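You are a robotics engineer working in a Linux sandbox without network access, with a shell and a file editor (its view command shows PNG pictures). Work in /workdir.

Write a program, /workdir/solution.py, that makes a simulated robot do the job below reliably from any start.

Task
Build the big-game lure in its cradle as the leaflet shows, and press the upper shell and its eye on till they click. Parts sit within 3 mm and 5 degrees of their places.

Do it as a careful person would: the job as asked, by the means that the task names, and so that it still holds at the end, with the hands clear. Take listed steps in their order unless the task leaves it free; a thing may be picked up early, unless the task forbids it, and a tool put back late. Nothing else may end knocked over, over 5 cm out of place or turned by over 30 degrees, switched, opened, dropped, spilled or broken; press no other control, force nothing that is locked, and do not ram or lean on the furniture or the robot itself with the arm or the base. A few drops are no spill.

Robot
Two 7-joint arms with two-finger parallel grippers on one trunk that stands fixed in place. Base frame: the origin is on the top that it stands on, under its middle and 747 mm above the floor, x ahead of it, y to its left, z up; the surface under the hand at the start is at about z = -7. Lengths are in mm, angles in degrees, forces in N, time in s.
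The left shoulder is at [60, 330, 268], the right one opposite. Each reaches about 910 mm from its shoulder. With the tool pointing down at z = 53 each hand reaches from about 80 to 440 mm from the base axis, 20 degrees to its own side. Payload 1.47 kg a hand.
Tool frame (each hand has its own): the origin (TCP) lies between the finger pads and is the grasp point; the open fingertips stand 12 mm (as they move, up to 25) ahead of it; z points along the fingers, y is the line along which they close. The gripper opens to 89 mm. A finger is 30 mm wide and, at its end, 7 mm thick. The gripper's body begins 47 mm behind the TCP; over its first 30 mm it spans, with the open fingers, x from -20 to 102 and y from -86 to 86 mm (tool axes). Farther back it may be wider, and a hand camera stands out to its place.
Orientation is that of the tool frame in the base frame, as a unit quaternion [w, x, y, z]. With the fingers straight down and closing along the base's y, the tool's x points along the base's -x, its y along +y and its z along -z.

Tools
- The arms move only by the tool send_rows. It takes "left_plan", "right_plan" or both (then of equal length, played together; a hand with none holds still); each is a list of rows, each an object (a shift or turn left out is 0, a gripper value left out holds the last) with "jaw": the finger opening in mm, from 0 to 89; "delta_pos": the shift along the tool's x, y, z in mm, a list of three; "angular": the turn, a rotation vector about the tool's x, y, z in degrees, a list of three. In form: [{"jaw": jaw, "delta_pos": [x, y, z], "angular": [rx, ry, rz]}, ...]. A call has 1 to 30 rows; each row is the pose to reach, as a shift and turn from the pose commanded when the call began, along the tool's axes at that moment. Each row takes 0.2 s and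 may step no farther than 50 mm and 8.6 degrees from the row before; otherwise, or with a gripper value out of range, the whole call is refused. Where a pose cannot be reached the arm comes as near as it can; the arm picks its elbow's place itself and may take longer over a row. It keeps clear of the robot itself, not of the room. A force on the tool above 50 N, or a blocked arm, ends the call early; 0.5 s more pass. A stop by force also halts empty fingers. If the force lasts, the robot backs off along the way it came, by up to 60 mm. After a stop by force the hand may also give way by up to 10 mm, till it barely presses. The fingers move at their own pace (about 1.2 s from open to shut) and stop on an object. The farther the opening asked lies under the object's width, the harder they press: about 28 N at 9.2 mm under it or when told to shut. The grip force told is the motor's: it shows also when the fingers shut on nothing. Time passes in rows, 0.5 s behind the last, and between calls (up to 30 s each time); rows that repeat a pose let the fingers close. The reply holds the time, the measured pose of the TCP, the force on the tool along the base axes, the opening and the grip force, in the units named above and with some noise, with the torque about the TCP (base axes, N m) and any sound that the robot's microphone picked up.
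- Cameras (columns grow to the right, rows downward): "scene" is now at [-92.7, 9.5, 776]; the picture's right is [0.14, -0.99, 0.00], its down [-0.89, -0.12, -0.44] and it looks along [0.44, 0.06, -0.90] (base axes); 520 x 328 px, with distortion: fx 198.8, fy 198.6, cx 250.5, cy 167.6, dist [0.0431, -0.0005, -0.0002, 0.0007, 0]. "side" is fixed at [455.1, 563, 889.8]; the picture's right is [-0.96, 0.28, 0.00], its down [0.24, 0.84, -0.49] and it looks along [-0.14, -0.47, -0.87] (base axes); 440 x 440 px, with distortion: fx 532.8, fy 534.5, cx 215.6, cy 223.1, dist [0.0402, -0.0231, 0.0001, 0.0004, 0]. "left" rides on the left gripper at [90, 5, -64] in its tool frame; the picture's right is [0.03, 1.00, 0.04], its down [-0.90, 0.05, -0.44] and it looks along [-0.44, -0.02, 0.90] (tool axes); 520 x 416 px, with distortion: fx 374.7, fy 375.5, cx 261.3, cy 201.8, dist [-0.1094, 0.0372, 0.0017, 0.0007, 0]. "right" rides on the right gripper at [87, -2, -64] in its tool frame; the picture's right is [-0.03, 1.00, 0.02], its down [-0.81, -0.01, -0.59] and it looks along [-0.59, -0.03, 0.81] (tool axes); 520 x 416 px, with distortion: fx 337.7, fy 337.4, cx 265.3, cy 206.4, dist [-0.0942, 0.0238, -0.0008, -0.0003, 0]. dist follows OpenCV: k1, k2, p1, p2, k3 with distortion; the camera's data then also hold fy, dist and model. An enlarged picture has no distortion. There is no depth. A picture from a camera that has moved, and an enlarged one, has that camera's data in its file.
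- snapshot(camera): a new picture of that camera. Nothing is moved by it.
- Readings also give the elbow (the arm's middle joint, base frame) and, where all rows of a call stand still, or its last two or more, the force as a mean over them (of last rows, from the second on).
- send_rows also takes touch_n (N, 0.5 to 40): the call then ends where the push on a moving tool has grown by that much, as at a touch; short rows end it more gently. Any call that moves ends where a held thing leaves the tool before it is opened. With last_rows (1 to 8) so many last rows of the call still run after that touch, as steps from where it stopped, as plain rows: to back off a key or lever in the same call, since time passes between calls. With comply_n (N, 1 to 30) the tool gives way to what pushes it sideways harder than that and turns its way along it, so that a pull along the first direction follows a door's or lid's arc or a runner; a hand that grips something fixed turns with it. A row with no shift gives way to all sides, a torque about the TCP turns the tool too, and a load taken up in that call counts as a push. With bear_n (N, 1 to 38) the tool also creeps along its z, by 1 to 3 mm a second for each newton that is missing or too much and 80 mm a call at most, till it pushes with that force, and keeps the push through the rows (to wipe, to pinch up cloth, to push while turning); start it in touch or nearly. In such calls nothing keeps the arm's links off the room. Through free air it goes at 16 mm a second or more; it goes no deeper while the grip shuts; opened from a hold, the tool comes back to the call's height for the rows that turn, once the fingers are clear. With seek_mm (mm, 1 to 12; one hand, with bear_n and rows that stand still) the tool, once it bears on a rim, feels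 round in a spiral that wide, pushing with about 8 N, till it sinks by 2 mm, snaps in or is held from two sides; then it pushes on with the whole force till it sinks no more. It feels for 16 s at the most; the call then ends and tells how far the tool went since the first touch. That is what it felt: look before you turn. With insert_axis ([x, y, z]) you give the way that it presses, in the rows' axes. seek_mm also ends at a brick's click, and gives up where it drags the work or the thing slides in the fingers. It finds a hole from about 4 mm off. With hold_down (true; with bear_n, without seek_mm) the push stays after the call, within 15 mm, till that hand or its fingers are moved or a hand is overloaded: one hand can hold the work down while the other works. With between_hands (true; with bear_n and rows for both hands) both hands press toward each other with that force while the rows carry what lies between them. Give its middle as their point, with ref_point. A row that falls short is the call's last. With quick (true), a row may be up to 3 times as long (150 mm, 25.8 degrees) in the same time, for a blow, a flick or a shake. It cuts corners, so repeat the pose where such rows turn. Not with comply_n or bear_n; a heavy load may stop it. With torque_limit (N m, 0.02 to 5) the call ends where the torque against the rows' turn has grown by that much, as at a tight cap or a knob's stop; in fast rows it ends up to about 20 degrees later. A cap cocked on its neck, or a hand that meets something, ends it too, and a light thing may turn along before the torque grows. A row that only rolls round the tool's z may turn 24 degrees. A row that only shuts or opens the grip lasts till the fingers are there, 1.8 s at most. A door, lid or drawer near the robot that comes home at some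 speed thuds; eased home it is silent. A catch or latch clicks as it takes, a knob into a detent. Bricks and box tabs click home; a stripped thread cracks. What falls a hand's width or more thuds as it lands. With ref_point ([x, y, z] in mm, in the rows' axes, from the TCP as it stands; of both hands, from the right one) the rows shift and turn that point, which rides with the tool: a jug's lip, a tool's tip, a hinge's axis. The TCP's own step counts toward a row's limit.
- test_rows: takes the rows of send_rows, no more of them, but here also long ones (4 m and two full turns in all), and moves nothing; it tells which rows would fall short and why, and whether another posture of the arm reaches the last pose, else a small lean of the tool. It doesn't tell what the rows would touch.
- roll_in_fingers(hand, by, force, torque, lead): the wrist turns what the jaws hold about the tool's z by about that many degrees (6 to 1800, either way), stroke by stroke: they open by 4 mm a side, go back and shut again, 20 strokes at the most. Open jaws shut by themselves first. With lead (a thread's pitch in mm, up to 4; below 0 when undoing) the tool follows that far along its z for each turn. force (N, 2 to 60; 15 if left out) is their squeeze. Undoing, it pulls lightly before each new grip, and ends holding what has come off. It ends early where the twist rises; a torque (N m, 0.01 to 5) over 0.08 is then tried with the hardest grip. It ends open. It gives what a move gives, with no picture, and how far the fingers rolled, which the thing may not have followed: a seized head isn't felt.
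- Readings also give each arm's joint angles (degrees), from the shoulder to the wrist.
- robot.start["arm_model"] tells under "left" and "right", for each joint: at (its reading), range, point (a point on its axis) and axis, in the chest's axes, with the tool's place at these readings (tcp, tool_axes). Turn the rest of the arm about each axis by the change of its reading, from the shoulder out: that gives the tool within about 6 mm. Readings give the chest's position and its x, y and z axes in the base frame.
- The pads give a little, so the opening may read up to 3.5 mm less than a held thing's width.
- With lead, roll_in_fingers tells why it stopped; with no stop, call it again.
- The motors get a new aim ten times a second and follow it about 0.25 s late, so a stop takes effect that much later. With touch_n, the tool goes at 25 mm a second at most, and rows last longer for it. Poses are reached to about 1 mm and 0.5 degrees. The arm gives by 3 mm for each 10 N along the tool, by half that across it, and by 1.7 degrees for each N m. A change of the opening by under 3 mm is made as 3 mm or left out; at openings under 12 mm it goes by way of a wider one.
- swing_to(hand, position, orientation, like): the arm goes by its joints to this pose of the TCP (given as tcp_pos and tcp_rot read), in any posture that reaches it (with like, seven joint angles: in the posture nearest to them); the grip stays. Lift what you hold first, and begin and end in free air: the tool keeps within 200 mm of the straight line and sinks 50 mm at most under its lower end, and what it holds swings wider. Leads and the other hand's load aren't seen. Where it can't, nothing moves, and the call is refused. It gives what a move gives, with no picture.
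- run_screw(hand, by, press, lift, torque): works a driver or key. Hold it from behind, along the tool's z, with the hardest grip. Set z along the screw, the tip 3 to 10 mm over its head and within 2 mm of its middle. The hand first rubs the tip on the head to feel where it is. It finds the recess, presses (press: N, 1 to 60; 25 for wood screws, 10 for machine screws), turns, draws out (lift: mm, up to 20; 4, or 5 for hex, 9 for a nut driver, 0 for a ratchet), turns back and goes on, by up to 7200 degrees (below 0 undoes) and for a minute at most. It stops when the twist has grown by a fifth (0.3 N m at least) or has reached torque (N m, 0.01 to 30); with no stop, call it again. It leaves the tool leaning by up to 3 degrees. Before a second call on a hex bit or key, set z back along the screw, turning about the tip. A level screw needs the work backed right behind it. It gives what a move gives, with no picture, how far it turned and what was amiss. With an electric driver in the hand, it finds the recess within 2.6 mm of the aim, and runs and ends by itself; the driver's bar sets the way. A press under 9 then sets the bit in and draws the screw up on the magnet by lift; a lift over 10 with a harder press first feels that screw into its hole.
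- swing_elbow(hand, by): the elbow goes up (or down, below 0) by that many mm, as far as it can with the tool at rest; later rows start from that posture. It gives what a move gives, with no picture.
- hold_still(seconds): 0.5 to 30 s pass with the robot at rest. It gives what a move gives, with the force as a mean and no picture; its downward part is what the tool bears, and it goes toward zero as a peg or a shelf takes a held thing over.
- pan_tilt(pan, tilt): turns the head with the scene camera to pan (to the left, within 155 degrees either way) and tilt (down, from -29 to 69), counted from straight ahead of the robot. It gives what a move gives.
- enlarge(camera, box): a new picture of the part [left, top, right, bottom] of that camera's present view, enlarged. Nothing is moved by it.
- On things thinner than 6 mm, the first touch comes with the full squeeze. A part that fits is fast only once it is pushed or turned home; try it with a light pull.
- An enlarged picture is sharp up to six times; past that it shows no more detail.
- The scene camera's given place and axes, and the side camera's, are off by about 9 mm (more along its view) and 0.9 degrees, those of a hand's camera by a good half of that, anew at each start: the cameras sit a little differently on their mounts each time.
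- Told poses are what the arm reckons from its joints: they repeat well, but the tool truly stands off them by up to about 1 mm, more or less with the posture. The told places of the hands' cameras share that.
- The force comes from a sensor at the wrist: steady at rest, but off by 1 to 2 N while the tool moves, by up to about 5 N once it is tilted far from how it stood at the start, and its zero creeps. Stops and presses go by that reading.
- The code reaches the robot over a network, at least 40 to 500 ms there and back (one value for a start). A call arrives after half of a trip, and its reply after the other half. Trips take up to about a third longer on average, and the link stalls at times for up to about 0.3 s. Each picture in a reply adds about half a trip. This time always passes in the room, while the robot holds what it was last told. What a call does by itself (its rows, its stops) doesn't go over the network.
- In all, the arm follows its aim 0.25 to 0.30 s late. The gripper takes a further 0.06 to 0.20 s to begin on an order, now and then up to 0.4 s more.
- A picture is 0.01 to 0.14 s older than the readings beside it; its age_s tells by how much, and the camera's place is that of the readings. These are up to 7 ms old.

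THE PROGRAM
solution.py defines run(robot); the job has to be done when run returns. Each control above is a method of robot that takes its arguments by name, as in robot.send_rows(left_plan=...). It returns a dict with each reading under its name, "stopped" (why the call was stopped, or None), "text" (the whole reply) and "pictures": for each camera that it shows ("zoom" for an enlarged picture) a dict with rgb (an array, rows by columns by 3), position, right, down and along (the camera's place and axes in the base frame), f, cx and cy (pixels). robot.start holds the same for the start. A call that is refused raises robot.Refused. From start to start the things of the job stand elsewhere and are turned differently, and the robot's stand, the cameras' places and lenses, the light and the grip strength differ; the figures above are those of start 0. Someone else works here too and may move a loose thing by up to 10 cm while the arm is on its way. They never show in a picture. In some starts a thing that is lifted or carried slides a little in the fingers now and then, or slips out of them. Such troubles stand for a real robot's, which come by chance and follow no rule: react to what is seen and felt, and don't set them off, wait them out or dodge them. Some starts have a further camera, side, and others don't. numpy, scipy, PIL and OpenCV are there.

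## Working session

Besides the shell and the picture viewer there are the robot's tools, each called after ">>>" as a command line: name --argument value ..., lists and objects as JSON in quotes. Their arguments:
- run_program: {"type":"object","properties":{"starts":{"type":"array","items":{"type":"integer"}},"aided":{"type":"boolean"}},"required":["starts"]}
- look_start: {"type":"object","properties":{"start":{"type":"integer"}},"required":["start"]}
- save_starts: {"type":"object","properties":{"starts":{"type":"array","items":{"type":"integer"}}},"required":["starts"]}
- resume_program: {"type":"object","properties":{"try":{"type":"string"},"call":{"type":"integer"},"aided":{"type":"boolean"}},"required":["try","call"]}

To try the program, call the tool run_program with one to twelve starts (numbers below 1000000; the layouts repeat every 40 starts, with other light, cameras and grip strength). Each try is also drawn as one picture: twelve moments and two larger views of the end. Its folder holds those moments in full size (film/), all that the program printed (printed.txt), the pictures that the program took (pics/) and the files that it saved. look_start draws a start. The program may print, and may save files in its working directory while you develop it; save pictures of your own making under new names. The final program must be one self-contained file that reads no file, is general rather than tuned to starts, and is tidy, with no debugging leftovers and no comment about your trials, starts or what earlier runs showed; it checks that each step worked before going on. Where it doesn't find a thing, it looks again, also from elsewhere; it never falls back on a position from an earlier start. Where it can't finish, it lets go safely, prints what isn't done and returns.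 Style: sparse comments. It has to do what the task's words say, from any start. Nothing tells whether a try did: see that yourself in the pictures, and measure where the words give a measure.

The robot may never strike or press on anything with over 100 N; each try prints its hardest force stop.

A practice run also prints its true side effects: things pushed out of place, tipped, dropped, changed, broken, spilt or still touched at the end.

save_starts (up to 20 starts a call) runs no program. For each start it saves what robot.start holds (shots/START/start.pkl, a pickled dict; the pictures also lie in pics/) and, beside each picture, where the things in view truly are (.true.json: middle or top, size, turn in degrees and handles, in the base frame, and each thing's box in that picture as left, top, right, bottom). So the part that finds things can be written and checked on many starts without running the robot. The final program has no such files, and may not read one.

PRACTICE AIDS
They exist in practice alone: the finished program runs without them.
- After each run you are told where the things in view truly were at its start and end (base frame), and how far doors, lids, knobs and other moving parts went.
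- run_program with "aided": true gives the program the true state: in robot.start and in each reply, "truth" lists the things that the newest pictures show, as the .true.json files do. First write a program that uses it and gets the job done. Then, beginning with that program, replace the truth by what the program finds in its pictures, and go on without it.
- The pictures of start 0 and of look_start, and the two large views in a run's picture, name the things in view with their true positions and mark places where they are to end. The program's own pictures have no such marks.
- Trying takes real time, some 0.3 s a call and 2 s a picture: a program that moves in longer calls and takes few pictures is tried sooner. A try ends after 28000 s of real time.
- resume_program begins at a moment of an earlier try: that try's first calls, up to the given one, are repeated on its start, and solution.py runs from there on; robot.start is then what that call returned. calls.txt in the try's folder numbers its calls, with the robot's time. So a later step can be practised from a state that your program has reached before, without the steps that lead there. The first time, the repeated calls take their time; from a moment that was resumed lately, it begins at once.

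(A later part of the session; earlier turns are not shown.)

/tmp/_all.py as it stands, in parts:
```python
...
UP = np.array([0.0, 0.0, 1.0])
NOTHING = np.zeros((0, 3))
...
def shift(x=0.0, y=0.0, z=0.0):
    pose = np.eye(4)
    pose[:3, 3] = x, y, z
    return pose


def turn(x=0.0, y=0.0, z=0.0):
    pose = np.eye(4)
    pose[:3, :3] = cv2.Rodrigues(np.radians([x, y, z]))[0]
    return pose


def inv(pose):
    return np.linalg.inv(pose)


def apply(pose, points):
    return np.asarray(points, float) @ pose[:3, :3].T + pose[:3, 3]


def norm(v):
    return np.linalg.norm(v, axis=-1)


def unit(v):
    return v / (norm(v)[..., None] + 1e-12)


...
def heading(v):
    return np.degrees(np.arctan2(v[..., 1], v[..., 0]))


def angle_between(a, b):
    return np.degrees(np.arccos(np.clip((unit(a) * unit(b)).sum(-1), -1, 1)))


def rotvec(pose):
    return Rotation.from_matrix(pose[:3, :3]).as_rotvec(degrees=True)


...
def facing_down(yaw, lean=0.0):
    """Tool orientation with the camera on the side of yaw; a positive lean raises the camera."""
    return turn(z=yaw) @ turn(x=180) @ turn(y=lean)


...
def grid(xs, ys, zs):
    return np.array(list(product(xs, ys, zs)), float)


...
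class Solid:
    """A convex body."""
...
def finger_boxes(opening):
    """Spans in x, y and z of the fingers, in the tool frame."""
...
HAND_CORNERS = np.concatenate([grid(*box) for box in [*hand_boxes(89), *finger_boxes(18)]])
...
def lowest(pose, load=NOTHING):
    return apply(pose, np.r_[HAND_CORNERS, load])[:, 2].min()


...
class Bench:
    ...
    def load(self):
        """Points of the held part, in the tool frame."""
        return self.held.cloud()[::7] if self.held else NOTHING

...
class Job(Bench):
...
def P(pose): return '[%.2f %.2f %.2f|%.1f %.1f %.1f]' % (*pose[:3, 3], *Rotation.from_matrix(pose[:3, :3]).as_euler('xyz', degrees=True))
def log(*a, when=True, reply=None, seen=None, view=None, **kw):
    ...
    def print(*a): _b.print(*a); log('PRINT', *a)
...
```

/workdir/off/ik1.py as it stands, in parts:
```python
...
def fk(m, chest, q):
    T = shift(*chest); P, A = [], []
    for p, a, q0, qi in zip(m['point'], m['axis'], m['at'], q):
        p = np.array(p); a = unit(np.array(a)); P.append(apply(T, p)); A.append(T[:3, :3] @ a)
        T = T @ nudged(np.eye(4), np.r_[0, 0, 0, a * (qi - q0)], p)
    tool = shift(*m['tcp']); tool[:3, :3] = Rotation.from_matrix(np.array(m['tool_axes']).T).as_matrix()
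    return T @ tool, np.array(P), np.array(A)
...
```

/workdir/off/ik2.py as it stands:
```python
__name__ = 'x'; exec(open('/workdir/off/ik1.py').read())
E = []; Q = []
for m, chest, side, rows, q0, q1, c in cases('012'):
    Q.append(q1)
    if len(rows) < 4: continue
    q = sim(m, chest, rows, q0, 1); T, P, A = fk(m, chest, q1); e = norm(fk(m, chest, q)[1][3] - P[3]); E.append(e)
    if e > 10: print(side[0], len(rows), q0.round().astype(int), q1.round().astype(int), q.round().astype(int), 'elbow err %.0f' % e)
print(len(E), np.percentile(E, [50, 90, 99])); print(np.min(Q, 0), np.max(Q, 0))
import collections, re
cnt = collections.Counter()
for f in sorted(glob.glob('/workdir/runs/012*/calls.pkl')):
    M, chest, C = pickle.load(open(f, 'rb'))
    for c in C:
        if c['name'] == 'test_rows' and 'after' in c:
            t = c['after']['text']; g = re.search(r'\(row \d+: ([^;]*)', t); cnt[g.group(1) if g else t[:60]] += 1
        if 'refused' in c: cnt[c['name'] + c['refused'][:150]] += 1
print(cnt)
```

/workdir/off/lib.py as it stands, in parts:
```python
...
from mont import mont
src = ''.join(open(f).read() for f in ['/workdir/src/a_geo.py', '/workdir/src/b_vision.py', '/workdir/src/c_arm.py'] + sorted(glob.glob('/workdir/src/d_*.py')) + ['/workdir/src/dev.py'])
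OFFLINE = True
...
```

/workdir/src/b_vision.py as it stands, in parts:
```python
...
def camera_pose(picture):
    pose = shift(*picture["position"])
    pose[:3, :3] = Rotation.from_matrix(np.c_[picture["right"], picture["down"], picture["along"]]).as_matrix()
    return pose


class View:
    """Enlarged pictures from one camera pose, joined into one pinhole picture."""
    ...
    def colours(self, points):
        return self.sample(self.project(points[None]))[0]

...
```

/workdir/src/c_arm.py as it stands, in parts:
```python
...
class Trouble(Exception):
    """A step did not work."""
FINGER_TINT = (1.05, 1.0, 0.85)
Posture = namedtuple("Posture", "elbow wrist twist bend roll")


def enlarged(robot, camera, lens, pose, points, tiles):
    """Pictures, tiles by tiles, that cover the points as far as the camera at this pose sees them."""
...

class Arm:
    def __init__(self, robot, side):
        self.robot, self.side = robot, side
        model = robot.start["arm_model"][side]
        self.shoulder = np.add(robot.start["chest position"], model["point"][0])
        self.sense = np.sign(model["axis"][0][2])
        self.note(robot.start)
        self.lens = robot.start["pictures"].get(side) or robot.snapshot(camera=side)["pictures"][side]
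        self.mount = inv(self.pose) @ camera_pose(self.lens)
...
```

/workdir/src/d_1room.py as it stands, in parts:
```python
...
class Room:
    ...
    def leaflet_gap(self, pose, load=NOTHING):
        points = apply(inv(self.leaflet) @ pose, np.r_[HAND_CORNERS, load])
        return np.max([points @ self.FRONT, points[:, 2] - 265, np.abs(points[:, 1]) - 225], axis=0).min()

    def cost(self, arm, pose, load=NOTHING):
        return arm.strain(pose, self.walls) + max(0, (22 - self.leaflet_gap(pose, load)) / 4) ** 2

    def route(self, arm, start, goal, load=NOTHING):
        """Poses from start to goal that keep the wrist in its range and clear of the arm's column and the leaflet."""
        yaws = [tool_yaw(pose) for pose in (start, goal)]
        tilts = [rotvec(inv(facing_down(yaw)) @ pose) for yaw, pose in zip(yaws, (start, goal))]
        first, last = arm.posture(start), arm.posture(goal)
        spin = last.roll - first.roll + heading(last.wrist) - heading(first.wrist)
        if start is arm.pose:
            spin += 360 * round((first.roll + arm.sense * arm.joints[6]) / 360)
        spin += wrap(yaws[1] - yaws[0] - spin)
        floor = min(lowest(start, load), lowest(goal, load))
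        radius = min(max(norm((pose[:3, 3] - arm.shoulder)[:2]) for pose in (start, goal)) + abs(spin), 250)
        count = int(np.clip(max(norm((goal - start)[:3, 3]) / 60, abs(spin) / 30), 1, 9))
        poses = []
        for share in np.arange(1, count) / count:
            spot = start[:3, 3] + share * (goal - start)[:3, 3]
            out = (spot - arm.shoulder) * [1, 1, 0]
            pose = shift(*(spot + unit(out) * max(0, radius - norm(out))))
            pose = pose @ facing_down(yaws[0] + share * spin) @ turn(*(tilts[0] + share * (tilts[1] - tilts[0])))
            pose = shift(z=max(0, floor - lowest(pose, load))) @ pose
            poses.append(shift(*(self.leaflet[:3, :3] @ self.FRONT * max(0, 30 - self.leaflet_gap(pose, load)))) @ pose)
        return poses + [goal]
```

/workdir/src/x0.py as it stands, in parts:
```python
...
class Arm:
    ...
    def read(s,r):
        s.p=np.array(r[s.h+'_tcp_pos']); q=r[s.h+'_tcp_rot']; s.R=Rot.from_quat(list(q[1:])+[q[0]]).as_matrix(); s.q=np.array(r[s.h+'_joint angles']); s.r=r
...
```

```bash
cd /workdir && python3 -c "
import pickle,glob,numpy as np
np.set_printoptions(suppress=True,precision=2,linewidth=200)
M,chest,C=pickle.load(open(glob.glob('runs/012_start5*/calls.pkl')[0],'rb'))
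for s in ('left','right'):
    for k,v in M[s].items():
        if s=='right' or k not in ('at','range','point','axis'): print(s,k,v)
print(len(C), {n:sum(c['name']==n for c in C) for n in set(c['name'] for c in C)})
c=[c for c in C if c['name']=='swing_to'][2]; print(c['args']); print(c['after']['text'])
c=[c for c in C if c['name']=='test_rows'][2]; print(c['after'])
"; python3 off/ik2.py; cat > /tmp/z.py <<'E'
__name__='x'; exec(open('/workdir/off/ik1.py').read())
M,chest,C=pickle.load(open(glob.glob('/workdir/runs/012_start5*/calls.pkl')[0],'rb'))
for s in M:
    T,Pp,A=fk(M[s],chest,np.zeros(7)); print(s); print(T); print(np.c_[Pp,A])
E
python3 /tmp/z.py; cat runs/013_start7/log.txt | head -30; cat runs/014_start25/log.txt | head -30
```

```text
left slides [False, False, False, False, False, False, False]
left tcp [462.6, -13.3, -9.3]
left tool_axes [[-1.0, -0.0007, 0.0006], [-0.0007, 1.0, 0.0001], [-0.0006, 0.0001, -1.0]]
right at [-71.17, -15.08, -0.39, 113.18, -0.11, 81.89, 108.47]
right range [[-175.0, 175.0], [-116.0, 118.0], [-175.0, 175.0], [-3.0, 181.0], [-175.0, 175.0], [-95.0, 178.0], [-175.0, 175.0]]
right point [[60.0, -330.0, 0.0], [60.0, -330.0, 0.0], [35.4, -257.8, 282.9], [51.4, -305.9, 296.6], [162.1, -638.0, 325.1], [162.1, -638.0, 325.1], [186.2, -710.1, 228.1]]
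right axis [[0.0, 0.0, 1.0], [0.9465, 0.3227, 0.0], [-0.084, 0.2463, 0.9656], [0.9486, 0.3165, 0.0018], [0.3136, -0.9391, -0.1408], [0.9485, 0.3167, -0.0001], [0.0, -0.0003, -1.0]]
right slides [False, False, False, False, False, False, False]
right tcp [186.2, -710.1, 78.3]
right tool_axes [[-1.0, 0.0001, 0.0], [0.0001, 1.0, -0.0003], [0.0, -0.0003, -1.0]]
425 {'swing_to': 9, 'test_rows': 111, 'send_rows': 305}
{'hand': 'right', 'position': [264.5, -26.1, 114.1], 'orientation': [0.04298800801841099, 0.9517345031052853, -0.1669534264901078, 0.25392916364363705], 'like': [69.91050800052783, -25.0, 0.0, 140.0, -42.55203402558796, 47.38686544149161, 122.0270966933852]}
t: 43.8
left_tcp_pos: [310.3, 330.1, 295.2]
left_tcp_rot: [0.0, 1.0, 0.0, 0.001]
left_ft_force: [-0.2, 0.2, -0.6]
left_wrist_torque: [-0.04, -0.02, 0.0]
left_opening: 88.8
left_grasp_force: 0.0
left_joint angles: [-0.2, -46.3, 0.1, 143.6, 0.1, 82.6, -0.1]
left_elbow: [-115.9, 329.0, 507.9]
right_tcp_pos: [264.8, -26.2, 113.7]
right_tcp_rot: [0.043, 0.952, -0.166, 0.255]
right_ft_force: [-0.1, 0.6, 0.1]
right_wrist_torque: [-0.08, 0.0, -0.04]
right_opening: 88.8
right_grasp_force: 0.0
right_joint angles: [59.0, -7.6, 10.9, 148.7, -41.2, 46.4, 120.6]
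right_elbow: [57.8, -314.0, 565.0]
chest position: [-0.0, 0.1, 267.9]
chest axes: [[1.0, 0.0, 0.0], [0.0, 1.0, 0.0], [0.0, 0.0, 1.0]]
head pan, tilt: [-0.1, 60.1]
{'stopped': None, 'text': 'every row is in reach', 'every row is in reach': ''}
r 13 [ -1 -45  38 169  20  56 103] [-11  13  73 132 -26  54 143] [-20  11  82 132 -25  54 142] elbow err 12
r 21 [-11  12  73 131 -24  54 141] [-94  80 122 166 -56  99   4] [-88  88 120 165 -59 107   9] elbow err 53
r 13 [ 36 -12  -2 155   0  37  46] [  80  -37 -100  178  -65  -12  -25] [ 77 -39 -95 180 -53 -10 -36] elbow err 12
r 8 [ 128  -38 -138  176  -39  -35  -53] [ 78 -41 -98 176 -75  -5 -16] [  80  -38 -100  174  -82   -8   -9] elbow err 14
r 13 [ 78 -41 -98 176 -75  -5 -16] [ 85  54 -46  76  16 106 -31] [ 207  -53 -136   74  -32  112    6] elbow err 184
r 13 [ -6 -44  39 167  22  59 111] [-56 -21 115 124  14  54 121] [-354  143  218  211 -404  -17  389] elbow err 551
r 21 [  11  -54  -44  169  -18   67 -108] [ 59   0  -1 136 -24  52 123] [-32 -23  89 137   5  49 102] elbow err 113
r 21 [ 52 -20  27 160 -18  63 -36] [ 60  26  33 122 -80  72 141] [-23 -56 109 129  -8  29  99] elbow err 285
770 [1.13 3.08 9.71]
[ -94.3  -70.5 -138.2   71.5  -85.1  -35.1 -171.8] [127.7  79.9 122.9 181.3  66.6 106.9 150.8]
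Counter({'every row is in reach': 901, 'the arm would meet the other arm': 7, 'joint 4 at its end (1 is at the shoulder)': 1})
left
[[  -1.      0.      0.    -41.07]
 [  -0.     -1.     -0.    330.07]
 [   0.     -0.      1.   1150.16]
 [   0.      0.      0.      1.  ]]
[[  60.    330.1   267.9     0.      0.     -1.  ]
 [  60.    330.1   267.9     0.      1.      0.  ]
 [  60.02  330.1   560.96    0.      0.     -1.  ]
 [ 112.44  330.1   560.9    -0.      1.      0.  ]
 [  34.93  330.06  903.4     0.      0.     -1.  ]
 [  34.93  330.06  903.4    -0.      1.      0.  ]
 [ -41.07  330.06 1000.36   -0.      0.     -1.  ]]
right
[[  -1.     -0.     -0.    -41.1 ]
 [   0.     -1.     -0.   -329.99]
 [  -0.     -0.      1.   1150.31]
 [   0.      0.      0.      1.  ]]
[[  60.   -329.9   267.9     0.      0.      1.  ]
 [  60.   -329.9   267.9     0.      1.      0.  ]
 [  59.95 -329.88  560.9    -0.     -0.      1.  ]
 [ 112.46 -329.91  560.94    0.      1.      0.  ]
 [  34.92 -329.97  903.5    -0.     -0.      1.  ]
 [  34.92 -329.97  903.5     0.      1.      0.  ]
 [ -41.08 -329.94 1000.51   -0.     -0.      1.  ]]cat: runs/013_start7/log.txt: No such file or directory
cat: runs/014_start25/log.txt: No such file or directory
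```

```bash
cd /workdir && cat > /tmp/z.py <<'E'
__name__='x'; exec(open('/workdir/off/ik1.py').read())
def pose(r,s):
    w,x,y,z=r[s+'_tcp_rot']; T=shift(*r[s+'_tcp_pos']); T[:3,:3]=Rotation.from_quat([x,y,z,w]).as_matrix(); return T
pairs=[]; zero=[]
for f in sorted(glob.glob('/workdir/runs/012*/calls.pkl')):
    M,chest,C=pickle.load(open(f,'rb')); prev=None
    for c in C:
        if c['name']=='test_rows': continue
        if c['name']!='send_rows' or 'after' not in c or c['after']['stopped'] or 'bear_n' in c['args']: prev=None; continue
        key=list(c['args'])[0]; s=key[:-5]; r=c['args'][key][-1]
        e=(pose(c['after'],s)-pose(c['before'],s)@shift(*r['delta_pos']))[:3,3]
        L=norm(np.array(r['delta_pos']))
        if L<1e-6: zero.append(e); continue
        if prev is not None and L<70: pairs.append((L,*prev,*e))
        prev=e if L<70 else None
p=np.array(pairs); print(len(p), np.std(zero,0), np.mean(zero,0))
for lo,hi in ((0,1.5),(1.5,8),(8,70)):
    q=p[(p[:,0]>lo)&(p[:,0]<=hi)]; q=q[np.abs(q[:,1:]).max(1)<2.5]
    print(lo,hi,len(q),q[:,4:].std(0),q[:,4:].mean(0),[round(np.corrcoef(q[:,1+k],q[:,4+k])[0,1],2) for k in range(3)])
E
python3 /tmp/z.py; grep -h " held " runs/012*/log.txt | awk '{print int($3*10)/10}' | sort | uniq -c | tr '\n' ' '; echo; grep -h " work " runs/012*/log.txt | awk '{print int($5*10)/10}' | sort | uniq -c | tr '\n' ' '; echo;  grep -h " examine " runs/012*/log.txt | sed 's/ shell//' | awk '{print $5, int($6*10)/10}' | sort | uniq -c | tr '\n' ' '; echo; grep -h CHECK runs/012*/log.txt | grep -v -e weight -e rattle | cut -d' ' -f7- | sort | cut -c1-80; cat off/t_plan.py
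```

```text
1171 [0.26 0.22 0.16] [-0.03 -0.02 -0.02]
0 1.5 532 [0.44 0.45 0.44] [0.03 0.02 0.01] [np.float64(-0.4), np.float64(-0.49), np.float64(-0.46)]
1.5 8 230 [0.36 0.44 0.4 ] [ 0.06 -0.04  0.01] [np.float64(-0.37), np.float64(-0.44), np.float64(-0.45)]
8 70 395 [0.45 0.4  0.41] [-0.06  0.01  0.01] [np.float64(-0.52), np.float64(-0.32), np.float64(-0.46)]
      6 0       1 0.4       3 0.5      19 0.6      41 0.7      91 0.8      57 0.9 
      4 0.4       7 0.5      23 0.6      54 0.7     146 0.8      44 0.9 
      1 eye 0.8      11 eye 0.9       1 hanger 0.5       1 hanger 0.6       9 hanger 0.7      27 hanger 0.8       6 hanger 0.9       4 lip 0.6       8 lip 0.7       2 lip 0.8       1 lower 0.7       8 lower 0.8       7 lower 0.9      12 rattle 0.8      27 rattle 0.9      10 upper 0.8       2 upper 0.9       1 weight 0.3       1 weight 0.5      19 weight 0.8      43 weight 0.9 
eye 0.91 [-0.15 0.02 0.04|0.1 -0.0 -0.0]
eye 0.97 [-0.12 0.02 0.36|-0.0 -0.0 -0.2]
eye 0.97 [0.00 -0.01 0.17|0.0 0.0 -0.0]
eye 0.98 [-0.01 0.01 0.11|0.0 -0.0 -0.1]
eye 0.99 [-0.04 -0.07 -0.02|0.0 0.0 -0.0]
eye 0.99 [-0.10 0.05 -0.06|-0.0 -0.0 0.2]
hanger at -91 mm 0.65 [-0.06 0.01 0.77|-0.0 -0.1 0.4]
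hanger at -91 mm 0.66 [0.10 0.15 -0.54|-0.1 0.1 -0.8]
hanger at -91 mm 0.75 [0.13 0.01 -0.34|0.0 -0.0 -2.3]
hanger at -91 mm 0.79 [-0.04 -0.05 -0.40|0.0 -0.1 0.8]
hanger at -91 mm 0.79 [-0.04 0.00 -0.30|-0.1 -0.0 0.7]
hanger at -91 mm 0.81 [0.01 -0.01 0.24|-0.1 -0.1 -1.1]
hanger at -91 mm 0.86 [-0.05 -0.01 -0.29|0.0 -0.0 0.3]
hanger at 28 mm 0.67 [0.05 -0.12 0.16|0.1 -0.1 0.1]
hanger at 28 mm 0.68 [0.00 -0.12 0.24|0.1 -0.1 -0.1]
hanger at 28 mm 0.71 [0.03 -0.09 -0.20|0.1 -0.1 -0.1]
hanger at 28 mm 0.73 [-0.05 0.11 -0.42|-0.1 -0.0 -0.5]
hanger at 28 mm 0.80 [-0.03 0.04 -0.39|-0.0 -0.1 0.5]
hanger at 28 mm 0.82 [0.03 -0.07 -0.60|0.0 -0.0 -1.2]
hanger at 28 mm 0.88 [-0.03 0.06 0.16|-0.0 -0.1 0.2]
hanger at 91 mm 0.63 [-0.02 -0.15 0.32|0.1 -0.0 0.1]
hanger at 91 mm 0.68 [-0.03 -0.09 0.02|0.1 -0.1 -0.1]
hanger at 91 mm 0.68 [-0.03 -0.14 -0.38|0.1 -0.1 0.1]
hanger at 91 mm 0.70 [-0.03 0.06 0.27|-0.0 -0.1 0.0]
hanger at 91 mm 0.79 [-0.05 -0.02 -0.04|0.0 -0.1 0.3]
hanger at 91 mm 0.79 [-0.05 0.00 -0.42|-0.0 -0.0 0.2]
hanger at 91 mm 0.86 [-0.02 0.05 -0.45|-0.0 -0.0 -0.9]
lip 0.67 [-0.00 -0.23 -0.19|-0.2 -0.0 0.3]
lip 0.68 [0.00 0.45 0.96|0.0 -0.0 -1.3]
lip 0.71 [-0.00 0.22 0.11|0.1 0.0 -0.2]
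lip 0.73 [-0.05 -0.34 -1.36|0.3 -0.0 -0.2]
lip 0.73 [0.06 0.25 -1.68|-0.5 -0.0 0.2]
lip 0.80 [0.03 0.21 0.03|-0.5 0.0 -0.2]
lower shell 0.90 [-0.03 0.41 0.15|0.2 0.1 0.2]
lower shell 0.90 [0.73 0.66 -0.01|-0.3 -0.0 -0.1]
lower shell 0.92 [0.03 -0.78 0.35|-0.4 0.1 -0.0]
lower shell 0.92 [1.37 -0.11 -0.27|-0.4 -0.2 -0.1]
lower shell 0.93 [-0.53 0.55 -0.37|-0.1 0.1 -0.0]
lower shell 0.93 [0.17 -0.59 0.27|0.1 -0.0 -0.1]
lower shell 0.93 [0.97 0.48 -0.56|-0.1 0.1 0.1]
lower shell 0.94 [0.71 -0.17 0.03|0.1 0.0 0.2]
upper shell 0.71 [0.17 -0.17 0.75|-0.4 0.1 0.1]
upper shell 0.75 [0.73 -0.23 0.68|-0.4 0.2 -0.4]
upper shell 0.76 [0.05 1.88 0.84|-0.1 -0.0 -0.0]
upper shell 0.76 [1.31 -0.63 0.84|-0.5 -0.2 -0.6]
upper shell 0.78 [-0.17 0.85 1.23|-0.3 0.1 0.6]
upper shell 0.80 [-0.18 0.22 0.57|-0.3 0.1 0.0]
exec(open('/workdir/off/lib.py').read())
NAMES = {'brass weight': 'weight', 'lure rattle': 'rattle', 'hook hanger': 'hanger', 'diving lip': 'lip', 'lure eye': 'eye', 'lower lure shell': 'lower shell', 'upper lure shell': 'upper shell'}
class R: pass
for s in map(int, sys.argv[1:]):
    r = R(); r.start = pickle.load(open(f'shots/{s}/start.pkl', 'rb')); j = Job(r); TT = truth(s)['things']
    c = [t for t in TT if 'cradle' in t['name']][0]; j.scale = c['size'][0] / 270; j.shapes = make_shapes(j.scale); j.table = c['foot_top_z'][0]
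    j.cradle = shift(*c['centre'][:2], j.table + 20 * j.scale) @ turn(z=c['yaw']) @ shift(0, 8.6 * j.scale); j.lure = j.cradle @ shift(z=17 * j.scale)
    j.room = Room(View([r.start['pictures']['scene']]), j.table)
    for t in TT:
        if 'leaflet' in t['name']: j.room.leaflet = shift(*t['centre'][:2], j.table) @ turn(z=t['yaw'] + 90) @ shift(-96)
        if 'board' in t['name']: j.ground = np.r_[j.ground, apply(shift(*t['centre'][:2], j.table + 9) @ turn(z=t['yaw']), grid(np.arange(-t['size'][0] / 2, t['size'][0] / 2, 3), np.arange(-t['size'][1] / 2, t['size'][1] / 2, 3), [0]))]
        if t['name'] in NAMES:
            k = NAMES[t['name']]; sh = j.shapes[k]; rest = turn(z=t['yaw']) @ (turn(x=90) if t['tilt'] > 60 else np.eye(4))
            p = j.part(k, shift(*t['centre']) @ rest @ shift(*-(sh.cloud.min(0) + sh.cloud.max(0)) / 2))
            p.pose[2, 3] += (j.table + 9 if 'shell' in k else t['foot_top_z'][0]) - p.cloud()[:, 2].min(); j.loose.append(p)
    o = []; t0 = time.time(); j.arm = j.left
    for step in STEPS:
        p = next(j.plans(j.arms, [p for p in j.loose if p.kind == step.kind], step), None)
        if p is None: o.append("-"); j.built.append(step); continue
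        j.arm = p.arm
        o.append(f"{step.kind[:2]}{'L' if p.part.lying else ''}{p.arm.side[0].upper()}{p.cost:.0f}" + (f"/{angle_between(p.tool[:3, 2], -UP):.0f}" if p.tool[2, 2] > -0.999 else ''))
        j.loose.remove(p.part); j.built.append(step)
    print(s, *o, '%.0fs' % (time.time() - t0), flush=True)
```

```bash
cd /workdir && for s in 1 5 8 13 16 0 35 22; do python3 - <<E
import re
o=[]
for l in open('runs/012_start$s/log.txt'):
    w=l.split()
    if w[1]=='plan' and w[2]!='cost':
        if not o or o[-1][0]!=w[2]+w[4][:3] and not(o[-1][0][:3]==w[2][:3] and len(o[-1])==1): o.append([w[2]+w[4][:3]])
    if w[1]=='lowered': o[-1].append('%.1f'%-float(w[5].split('|')[0]))
    if w[1]=='touched': o[-1].append('t'+w[2])
print($s,' | '.join(x[0][:2]+' '+' '.join(x[1:]) for x in o))
E
done; grep -h "REPLY" runs/012*/log.txt | cut -d' ' -f2- | cut -c1-220 | sort | uniq -c | sort -rn | head; grep -h "gripped" runs/012_start5/log.txt | cut -c1-100; grep -h " work 0.4" runs/012*/log.txt | cut -c1-100
```

```text
1 lo -0.2 | we -1.1 | we -0.8 | we 0.3 -1.0 | ra -0.8 | ra -0.5 | ha 7.0 0.1 | ha 2.7 -0.5 | ha 0.5 | li 12.8 14.2 1.3 | up 1.6 t1.52 t0.52 | ey 1.5 t1.31 t0.11
5 lo -0.1 | we -1.4 | we -0.7 | we -0.2 | ra -0.9 | ra 0.1 | ha -1.4 | ha 1.9 -0.9 | ha -0.3 | li 15.0 14.4 10.9 -0.4 | up 1.8 t1.41 t0.21 | ey 1.4 t1.21 t0.31
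8 lo -0.8 | we -1.3 | we -0.4 -0.5 | we -0.6 | ra -0.6 | ra -1.5 | ha -0.5 | ha 0.8 | ha -0.7 | li 0.1 | up 12.9 1.1 t1.40 t0.40 | ey 1.2 t1.11 t-0.09
13 lo -0.2 | we -0.8 | we -0.8 | we -0.8 | ra -0.7 | ra -0.7 | ha -0.5 | ha 3.1 2.7 9.1 3.0 -0.4 | ha 2.4 8.0 9.2 8.4 -0.6 | li 14.5 -0.3 | up 1.1 t1.52 t0.52 | ey 1.9 t1.43 t0.33
16 lo 0.0 | we -0.8 | we -1.0 | we 0.1 -0.8 | ra -0.8 | ra -1.1 | ha -0.9 | ha 7.6 7.9 1.9 8.9 2.8 0.2 | ha 1.4 | li 10.2 -1.1 | up 10.7 10.0 10.2 11.5 11.4 1.0 t1.19 t0.29 | ey 0.9 t1.15 t-0.15
0 lo 0.1 | we -1.4 | we -1.1 | we -0.9 | ra -1.4 | ra -0.5 -1.2 | ha 7.1 -0.4 | ha -0.6 | ha -1.1 | li 13.0 13.0 12.8 12.8 12.8 12.7 12.3 12.4
35 lo -0.5 | we -0.8 | we 0.9 | we -0.0 -0.5 | ra -0.1 -0.6 | ra 0.3 -1.3 | ha 2.8 2.7 8.1 2.4 2.9 7.2 7.6 8.3
22 lo -0.4 | we -0.7 | we -0.5 | we -0.8 | ra 9.0 0.4 | ra 8.9 0.4 | ha -0.6 | ha 2.8 -0.4 | ha -1.3 | li -0.3 | up 12.1 10.6 10.8 9.8 1.1 t1.48 t0.28 | ey 1.3 t1.11 t-0.19
    357 REPLY {'stops so far': '1, the hardest at 50 N'}
     10 REPLY {'heard': 'snap'}
      2 REPLY {'heard': 'snap', 'stops so far': '1, the hardest at 50 N'}
      1 REPLY {'stopped': 'stopped in row 6 (right hand): the held thing left the tool; the commanded pose is now the measured one', 'stopped in row 6 (right hand)': 'the held thing left the tool; the commanded pose is now the m
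      1 REPLY {'stopped': 'stopped in row 5 (right hand): the held thing left the tool; the commanded pose is now the measured one', 'stopped in row 5 (right hand)': 'the held thing left the tool; the commanded pose is now the m
      1 REPLY {'stopped': 'stopped in row 4 (right hand): the held thing left the tool; the commanded pose is now the measured one', 'stops so far': '1, the hardest at 50 N', 'stopped in row 4 (right hand)': 'the held thing left
      1 REPLY {'stopped': 'stopped in row 10 (right hand): the force on the tool passed its limit at 50 N (the readings are from after the stop); the commanded pose is now the measured one', 'stops so far': '1, the hardest at 50
161 gripped 59.20 59.18 from 75.18 off [0.15 0.22 -0.34|-0.1 0.1 -0.2] [ 0.   0.  -0.1]
216 gripped 14.00 13.86 from 29.86 off [0.47 0.37 -0.16|0.4 0.0 -0.2] [ 0.2  0.  -0.1]
258 gripped 14.00 13.86 from 29.86 off [0.18 -0.25 -0.27|0.3 0.0 0.0] [0.3 0.1 0.1]
303 gripped 13.60 13.86 from 29.86 off [-0.63 -0.92 -0.35|-0.2 -0.2 -0.4] [ 0.1 -0.1  0.3]
345 gripped 16.80 17.06 from 33.06 off [-0.20 0.15 -0.31|-0.4 -0.2 0.3] [ 0.6 -0.4 -0.2]
388 gripped 16.80 17.06 from 33.06 off [0.05 -0.35 0.15|-0.1 0.1 0.2] [ 0.1 -0.1  0.2]
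428 gripped 11.60 11.73 from 27.73 off [0.05 -0.81 -0.42|0.2 -0.1 0.2] [ 0.4 -0.1 -0.5]
468 gripped 11.60 11.73 from 27.73 off [-0.18 0.06 -0.19|-0.1 0.2 0.2] [ 0.6  0.1 -0.4]
525 gripped 11.60 11.73 from 27.73 off [0.65 0.14 -0.35|0.3 0.1 0.2] [ 0.7 -0.3 -0.2]
566 gripped 3.20 2.94 from 18.94 off [0.97 -0.23 0.27|-0.3 -0.5 -0.0] [ 1.1 -0.1 -0.4]
632 gripped 59.20 59.18 from 75.18 off [0.38 0.37 -0.33|0.0 0.3 -0.1] [ 0.5  0.2 -0.3]
705 gripped 15.20 15.35 from 31.35 off [0.03 0.59 -0.16|0.4 -0.1 -0.1] [ 1.  -0.8  0.1]
622   view 55 work 0.41 [-0.10 0.58 0.08|0.0 0.0 0.2]
618   view 59 work 0.42 [-0.25 0.40 0.09|-0.0 -0.0 0.2]
634   view 61 work 0.48 [-0.22 0.04 -0.12|-0.0 -0.0 0.2]
642   view 62 work 0.49 [0.21 -0.03 -0.08|-0.0 -0.0 -0.0]
```

```bash
cd /workdir && grep -h "gripped" runs/01[12]*/log.txt | awk '{d=$3-$4; if ($4<4 || d<-0.6 || d>0.6) printf "%s/%s ", $3, $4}'; echo; grep -h " held " runs/01[12]*/log.txt | awk '{if ($NF<5) printf "%s ", $NF}'; echo; grep -h -A3 "left the tool" runs/012_start1/log.txt | cut -c1-150 | head -8; grep -h "^[0-9]* room" runs/01[12]*/log.txt | cut -c1-150
```

```text
3.20/2.90 3.20/2.94 2.70/2.60 2.80/2.71 2.90/2.76 51.50/55.51 58.00/58.74 3.20/2.92 3.20/2.90 50.40/54.29 2.80/2.70 3.20/2.94 50.80/54.70 2.80/2.72 
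3.20 3.20 3.20 3.20 3.20 3.20 2.70 2.70 2.70 2.80 2.80 2.80 2.80 2.80 2.80 2.80 2.80 2.80 2.90 2.90 2.90 2.90 3.20 3.20 3.20 3.20 3.20 3.20 2.80 2.80 3.20 3.20 3.20 3.20 3.20 2.80 2.80 
10 room [477.28 32.55 -5.00|0.0 0.0 -6.0] [   0.99   -0.1     0.   -697.45    0.1     0.99    0.   -761.87]
10 room [486.01 0.49 -5.00|0.0 0.0 -2.0] [   1.     -0.02    0.   -760.54    0.02    1.      0.   -730.4 ]
11 room [456.34 -24.70 -5.00|0.0 0.0 6.0] [   0.98    0.19    0.   -704.48   -0.19    0.98    0.   -676.69]
9 room [460.14 -30.18 -5.00|0.0 0.0 -16.0] [   0.99   -0.13    0.   -705.93    0.13    0.99    0.   -694.73]
10 room [508.27 89.64 -5.00|0.0 0.0 -4.0] [   0.99   -0.12    0.   -738.25    0.12    0.99    0.   -805.23]
9 room [508.08 -122.52 -5.00|0.0 0.0 16.0] [   0.97    0.25    0.   -705.78   -0.25    0.97    0.   -453.67]
10 room [483.62 105.72 -5.00|0.0 0.0 -12.0] [   1.     -0.09    0.   -728.45    0.09    1.      0.   -742.57]
11 room [482.00 190.00 -5.00|0.0 0.0 0.0] [   0.98    0.19    0.   -756.43   -0.19    0.98    0.   -740.25]
10 room [493.58 -12.60 -5.00|0.0 0.0 18.0] [   0.99    0.14    0.   -743.57   -0.14    0.99    0.   -704.72]
10 room [479.14 131.78 -5.00|0.0 0.0 -4.0] [   1.      0.09    0.   -718.2    -0.09    1.      0.   -659.41]
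11 room [456.34 -24.70 -5.00|0.0 0.0 6.0] [   0.98    0.19    0.   -704.48   -0.19    0.98    0.   -676.69]
10 room [508.27 89.64 -5.00|0.0 0.0 -4.0] [   0.99   -0.12    0.   -737.88    0.12    0.99    0.   -804.8 ]
9 room [492.79 52.65 -5.00|0.0 0.0 -12.0] [   0.98   -0.18    0.   -744.45    0.18    0.98    0.   -755.82]
9 room [506.00 60.00 -5.00|0.0 0.0 0.0] [   1.      0.09    0.   -742.06   -0.09    1.      0.   -742.91]
```

```bash
cd /workdir && cp -r src bak/src_014 && python3 - <<'E'
s=open('src/c_arm.py').read()
head=s[:s.index('class Arm:')]
head=head.replace('''Posture = namedtuple("Posture", "elbow wrist twist bend roll")
''','''# from joint to joint, with the arm stretched upward; the axes are z and y in turn
LINKS = [shift(x, 0, z) for x, z in ((0, 0), (0, 0), (0, 293), (52.5, 0), (-77.5, 342.5), (0, 0), (-76, 97))]
FLANGE_TO_TOOL = shift(z=150) @ turn(z=180)
''')
head+='''def in_steps(start, poses, step):
    """Poses on the straight ways from one to the next, at most a row's worth apart."""
    dense = []
    for a, b in zip([start] + poses, poses):
        travel, spin = b[:3, 3] - a[:3, 3], rotvec(inv(a) @ b)
        count = int(max(norm(travel) / step, norm(spin) / 7.8)) + 1
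        dense += [shift(*(travel * k / count)) @ a @ turn(*(spin * k / count)) for k in range(1, count + 1)]
    return dense


class Arm:
    """One arm with its hand and camera. Joint angles are counted as for the right arm."""

    def __init__(self, robot, side):
        self.robot, self.side = robot, side
        model = robot.start["arm_model"][side]
        self.shoulder = np.add(robot.start["chest position"], model["point"][0])
        self.senses = np.resize([np.sign(model["axis"][0][2]), 1], 7)
        self.clicked = False
        self.note(robot.start)
        self.lens = robot.start["pictures"].get(side) or robot.snapshot(camera=side)["pictures"][side]
        self.mount = inv(self.pose) @ camera_pose(self.lens)
        self.mount_error = np.eye(4)
        pads = grid((-8, 0, 8), (-self.opening / 2, self.opening / 2), (-10, -5, 0, 5))
        grey = np.median(View([self.lens]).colours(apply(self.pose, pads)), axis=0) / FINGER_TINT + 1
        self.balance = np.clip(grey[1] / grey, 0.8, 1.25)

    def note(self, reply, goal=None):
        """Takes the readings; aim is the commanded pose, from which the next rows count."""
        w, x, y, z = reply[self.side + "_tcp_rot"]
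        self.pose = shift(*reply[self.side + "_tcp_pos"])
        self.pose[:3, :3] = Rotation.from_quat([x, y, z, w]).as_matrix()
        self.joints = self.senses * reply[self.side + "_joint angles"]
        self.opening = reply[self.side + "_opening"]
        self.force = np.array(reply[self.side + "_ft_force"], float)
        self.clicked |= any(sound in str(reply.get("heard")) for sound in ("snap", "click"))
        self.aim = self.pose
        if goal is not None and not reply["stopped"]:
            self.aim = shift(*np.clip(0.7 * (goal - self.pose)[:3, 3], -0.7, 0.7)) @ self.pose
        log(reply=reply)
        if "left the tool" in str(reply.get("stopped")):
            raise Trouble("the part slipped out of the fingers")
        return reply.get("stopped")

    # kinematics

    def bearing(self, pose):
        return heading(pose[:3, 3] - self.shoulder)

    def chain(self, joints):
        """The tool's pose at these joint angles, and the joints' places and axes."""
        frames = [shift(*self.shoulder)]
        for k, (link, angle) in enumerate(zip(LINKS, joints)):
            frames.append(frames[-1] @ link @ (turn(y=angle) if k % 2 else turn(z=angle)))
        frames = np.array(frames[1:])
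        return frames[-1] @ FLANGE_TO_TOOL, frames[:, :3, 3], frames[range(7), :3, [2, 1, 2, 1, 2, 1, 2]]

    def posture(self, pose):
        """The joint angles that reach the pose with the elbow up."""
        z = pose[:3, 2]
        flange = pose[:3, 3] - 247 * z - self.shoulder
        forearm = unit(flange * [1, 1, 0])
        for _ in range(5):
            offset = unit(forearm - (forearm @ z) * z)
            wrist = flange - 76 * offset
            span, out = norm(wrist), unit(wrist * [1, 1, 0])
            slope = (np.arcsin(wrist[2] / span) - np.radians(12.75)
                     - np.arccos(np.clip((span ** 2 + 351.2 ** 2 - 297.7 ** 2) / (702.4 * span), -1, 1)))
            forearm = np.cos(slope) * out + np.sin(slope) * UP
        under = np.sin(slope) * out - np.cos(slope) * UP
        elbow = wrist - 342.5 * forearm + 77.5 * under
        lean = np.degrees(np.arctan2(elbow @ out, elbow[2])) - 10.16
        twist = np.degrees(np.arctan2(z[1] * out[0] - z[0] * out[1], z @ under))
        return np.array([heading(wrist), lean, 0, 90 - np.degrees(slope) - lean, twist, angle_between(forearm, z),
                         -heading(offset @ pose[:3, :2])])

    def track(self, poses):
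        """The joint angles through which rows along the poses would take the arm."""
        postures = [self.joints]
        for pose in in_steps(self.pose, poses, 30):
            tool, points, axes = self.chain(postures[-1])
            jacobian = np.r_[np.cross(axes, tool[:3, 3] - points).T / 1000, axes.T]
            change = np.r_[(pose - tool)[:3, 3] / 1000, np.radians(rotvec(pose @ inv(tool)))]
            postures.append(postures[-1] + np.degrees(np.linalg.pinv(jacobian) @ change))
        return np.array(postures)

    def elbow_drift(self, joints):
        """How far the elbow stands beside the upright plane through shoulder and wrist."""
        points = self.chain(joints)[1] - self.shoulder
        return abs(points[3] @ unit(np.cross(UP, points[5])))

    def aimed(self, target, distance, yaw, lean):
        """The tool pose whose camera has the target in the middle of its picture."""
        tool = facing_down(yaw, lean)
        return shift(*(target - apply(tool @ self.mount, [0, 0, distance]))) @ tool

    # calls

    def rows(self, poses, jaw=None):
        rows, spin = [], np.zeros(3)
        for pose in poses:
            step = inv(self.aim) @ pose
            short = rotvec(step)
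            spin = min(short, short - 360 * unit(short), key=lambda way: norm(way - spin))
            rows.append({"delta_pos": step[:3, 3].round(3).tolist(), "angular": spin.round(3).tolist()})
            if jaw is not None:
                rows[-1]["jaw"] = float(np.clip(jaw, 0, 89))
        return {self.side + "_plan": rows}

    def send(self, poses, jaw=None, **options):
        return self.note(self.robot.send_rows(**self.rows(poses, jaw), **options), poses[-1])

    def can_follow(self, poses):
        try:
            text = self.robot.test_rows(**self.rows(poses))["text"]
        except self.robot.Refused:
            log('REFUSED test')
            return False
        log('TEST', len(poses), text[:160], when="fall short" in text)
        return "fall short" not in text

    def confirm(self, goal, stopped):
        if stopped or norm((self.pose - goal)[:3, 3]) > 12:
            raise Trouble(f"the {self.side} arm did not arrive ({stopped or 'out of reach'})")

    def follow(self, poses, step=40.0, jaw=None, **options):
        """Moves straight from pose to pose, by at most step a row. Tells whether a touch that was asked for ended it."""
        dense = in_steps(self.aim, poses, step)
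        for first in range(0, len(dense), 22):
            part = dense[first:first + 22]
            stopped = self.send(part + part[-1:], jaw, **options)
            if stopped and options:
                return True
            self.confirm(part[-1], stopped)
        return False

    def swing(self, pose):
        """Goes to the pose by the joints, into the elbow-up posture; tells whether it could."""
        x, y, z, w = Rotation.from_matrix(pose[:3, :3]).as_quat().tolist()
        try:
            reply = self.robot.swing_to(hand=self.side, position=pose[:3, 3].tolist(), orientation=[w, x, y, z],
                                        like=(self.senses * self.posture(pose)).tolist())
        except self.robot.Refused:
            log('swing refused')
            return False
        self.confirm(pose, self.note(reply, pose))
        log('swung', self.posture(pose).round(), self.joints.round(), when=np.abs(self.posture(pose) - self.joints).max() > 8)
        return True

    def set_jaw(self, opening):
        self.send([self.aim], opening)

    def look(self, points, tiles=1):
        camera = self.pose @ self.mount @ self.mount_error
        view = View(enlarged(self.robot, self.side, self.lens, camera, points, tiles), self.mount_error, self.balance)
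        self.pose = view.tool = view.told @ inv(self.mount)
        view.blockers = [(Solid(grid(*box)), view.tool) for box in finger_boxes(self.opening)]
        return view

'''
open('src/c_arm.py','w').write(head)

s=open('src/d_1room.py').read()
a=s.index('    def cost(self'); b=s.index('    def route(')
s=s[:a]+'''    def wall_gap(self, tool, points, axes):
        """How far the hand and the joints' housings stay from the walls."""
        halves = axes[3:] * np.array([[45], [0], [25], [0]])
        beyond = [(corners @ self.walls[:, :3].T + self.walls[:, 3]).max()
                  for corners in (np.r_[points[3:] - halves, points[3:] + halves], apply(tool, HAND_CORNERS))]
        return -max(beyond[0] + 55, beyond[1] + 10)

    def move_by(self, offset):
        self.leaflet = shift(*offset) @ self.leaflet
        self.walls[:, 3] -= np.minimum(self.walls[:, :3] @ offset, 0)

    def cost(self, arm, pose, load=NOTHING):
        """About 0 for an easy pose; from about 20 on it is likely out of reach or too near the leaflet or a wall."""
        joints = arm.posture(pose)
        tool, points, axes = arm.chain(joints)
        span, (twist, bend, roll) = norm(points[5] - arm.shoulder), np.abs(joints[4:])
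        excess = [(175 - span) / 12, (span - 590) / 12, (25 - bend) / 8, (bend - 115) / 10, (roll - 150) / 6,
                  (twist - 100) / 20, (abs(joints[0]) - 150) / 6, norm((tool - pose)[:3, 3]) / 8,
                  (40 - self.wall_gap(tool, points, axes)) / 4, (22 - self.leaflet_gap(pose, load)) / 4]
        return float((np.maximum(excess, 0) ** 2).sum() + (roll / 250) ** 2)

    def clears(self, arm, postures, load, floor):
        """Whether the arm keeps off the walls, the leaflet and the floor, or at least comes no nearer than it is."""
        chains = [arm.chain(joints) for joints in postures]
        gaps = np.array([(self.wall_gap(*chain) - 18, self.leaflet_gap(chain[0], load) - 18, lowest(chain[0], load) - floor)
                         for chain in chains])
        allowed = np.minimum(np.minimum(gaps[0], gaps[-1] * [0, 1, 1]) - 3, 0)
        return (gaps >= allowed).all()

'''+s[b:]
s=s.replace('''        first, last = arm.posture(start), arm.posture(goal)
        spin = last.roll - first.roll + heading(last.wrist) - heading(first.wrist)
        if start is arm.pose:
            spin += 360 * round((first.roll + arm.sense * arm.joints[6]) / 360)
''','''        first, last = arm.posture(start), arm.posture(goal)
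        spin = (last[0] - last[6]) - (first[0] - first[6])
        if start is arm.pose:
            spin += 360 * round((arm.joints[6] - first[6]) / 360)
''')
open('src/d_1room.py','w').write(s)
E
cat > /tmp/z.py <<'E'
__name__='x'; exec(open('/workdir/off/ik1.py').read())
class R: pass
r=R(); r.start=pickle.load(open('shots/5/start.pkl','rb'))
rng=np.random.default_rng(0)
for side in ('left','right'):
    a=Arm(r,side); print(a.joints, a.posture(a.pose), P(inv(a.pose)@a.chain(a.joints)[0]))
E=[]
for _ in range(1500):
    p=shift(*a.shoulder[:2])@turn(z=rng.uniform(-60,110))@shift(rng.uniform(100,500),0,rng.uniform(10,300))@facing_down(rng.uniform(-180,180),rng.uniform(-30,60))
    q=a.posture(p); T,pts,_=a.chain(q)
    if norm(pts[5]-a.shoulder)>160 and 20<q[5]<120 and norm(pts[5]-a.shoulder)<600: E.append((norm((T-p)[:3,3]), norm(rotvec(inv(T)@p)), norm((pts[5]-a.shoulder)[:2])))
E=np.array(E); print(len(E), np.percentile(E,[50,90,99],axis=0)); print(E[E[:,0]>8][:10])
t=time.time(); [a.posture(p) for _ in range(100)]; print((time.time()-t)*10,'ms'); t=time.time(); [a.chain(q) for _ in range(100)]; print((time.time()-t)*10,'ms')
E
python3 /tmp/z.py
```

```text
[-28.4  10.7 -13.2  99.1   2.6  70.6 137.7] [-40.46  10.37   0.    99.1    0.    70.53 139.54] [-0.21 0.54 0.80|-0.1 0.1 -0.1]
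[-71.2 -15.1  -0.4 113.2  -0.1  81.9 108.5] [-71.64 -15.05   0.   113.1    0.    81.95 108.36] [0.26 0.16 0.37|-0.0 -0.0 0.1]
1195 [[  0.06   0.03 277.99]
 [  0.87   0.66 439.96]
 [132.6  121.47 539.53]]
[[117.26 100.97 183.83]
 [ 16.9   12.77  84.58]
 [125.57 111.41  78.86]
 [136.87 128.45  33.14]
 [131.73 120.15  46.52]
 [147.78 152.95  96.66]
 [ 55.58  42.9   36.42]
 [ 98.35  80.65  62.24]
 [151.81 174.33  21.41]
 [ 30.12  22.86  46.35]]
0.14667510986328125 ms
0.06924867630004883 ms
```

```bash
cd /workdir && cat >> /tmp/z.py <<'E'
def post(self, pose, n, damp):
        z = pose[:3, 2]
        flange = pose[:3, 3] - 247 * z - self.shoulder
        forearm = offset = unit(flange * [1, 1, 0])
        for _ in range(n):
            offset = unit(damp * offset + unit(forearm - (forearm @ z) * z)); offset = unit(offset - (offset @ z) * z)
            wrist = flange - 76 * offset
            span, out = norm(wrist), unit(wrist * [1, 1, 0])
            slope = (np.arcsin(wrist[2] / span) - np.radians(12.75)
                     - np.arccos(np.clip((span ** 2 + 351.2 ** 2 - 297.7 ** 2) / (702.4 * span), -1, 1)))
            forearm = np.cos(slope) * out + np.sin(slope) * UP
        return angle_between(offset, forearm - (forearm @ z) * z), span, angle_between(forearm, z)
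Ps=[shift(*a.shoulder[:2])@turn(z=rng.uniform(-60,110))@shift(rng.uniform(100,300),0,rng.uniform(10,150))@facing_down(rng.uniform(-180,180),rng.uniform(-30,45)) for _ in range(1000)]
for n,d in ((5,0),(8,0),(20,0),(8,0.5),(20,1)):
    E=np.array([post(a,p,n,d) for p in Ps]); ok=(E[:,1]>160)&(E[:,2]>15); print(n,d,ok.sum(),(ok&(E[:,0]<3)).sum())
E
python3 /tmp/z.py | tail -5
```

```text
5 0 495 492
8 0 497 496
20 0 497 496
8 0.5 497 496
20 1 496 496
```

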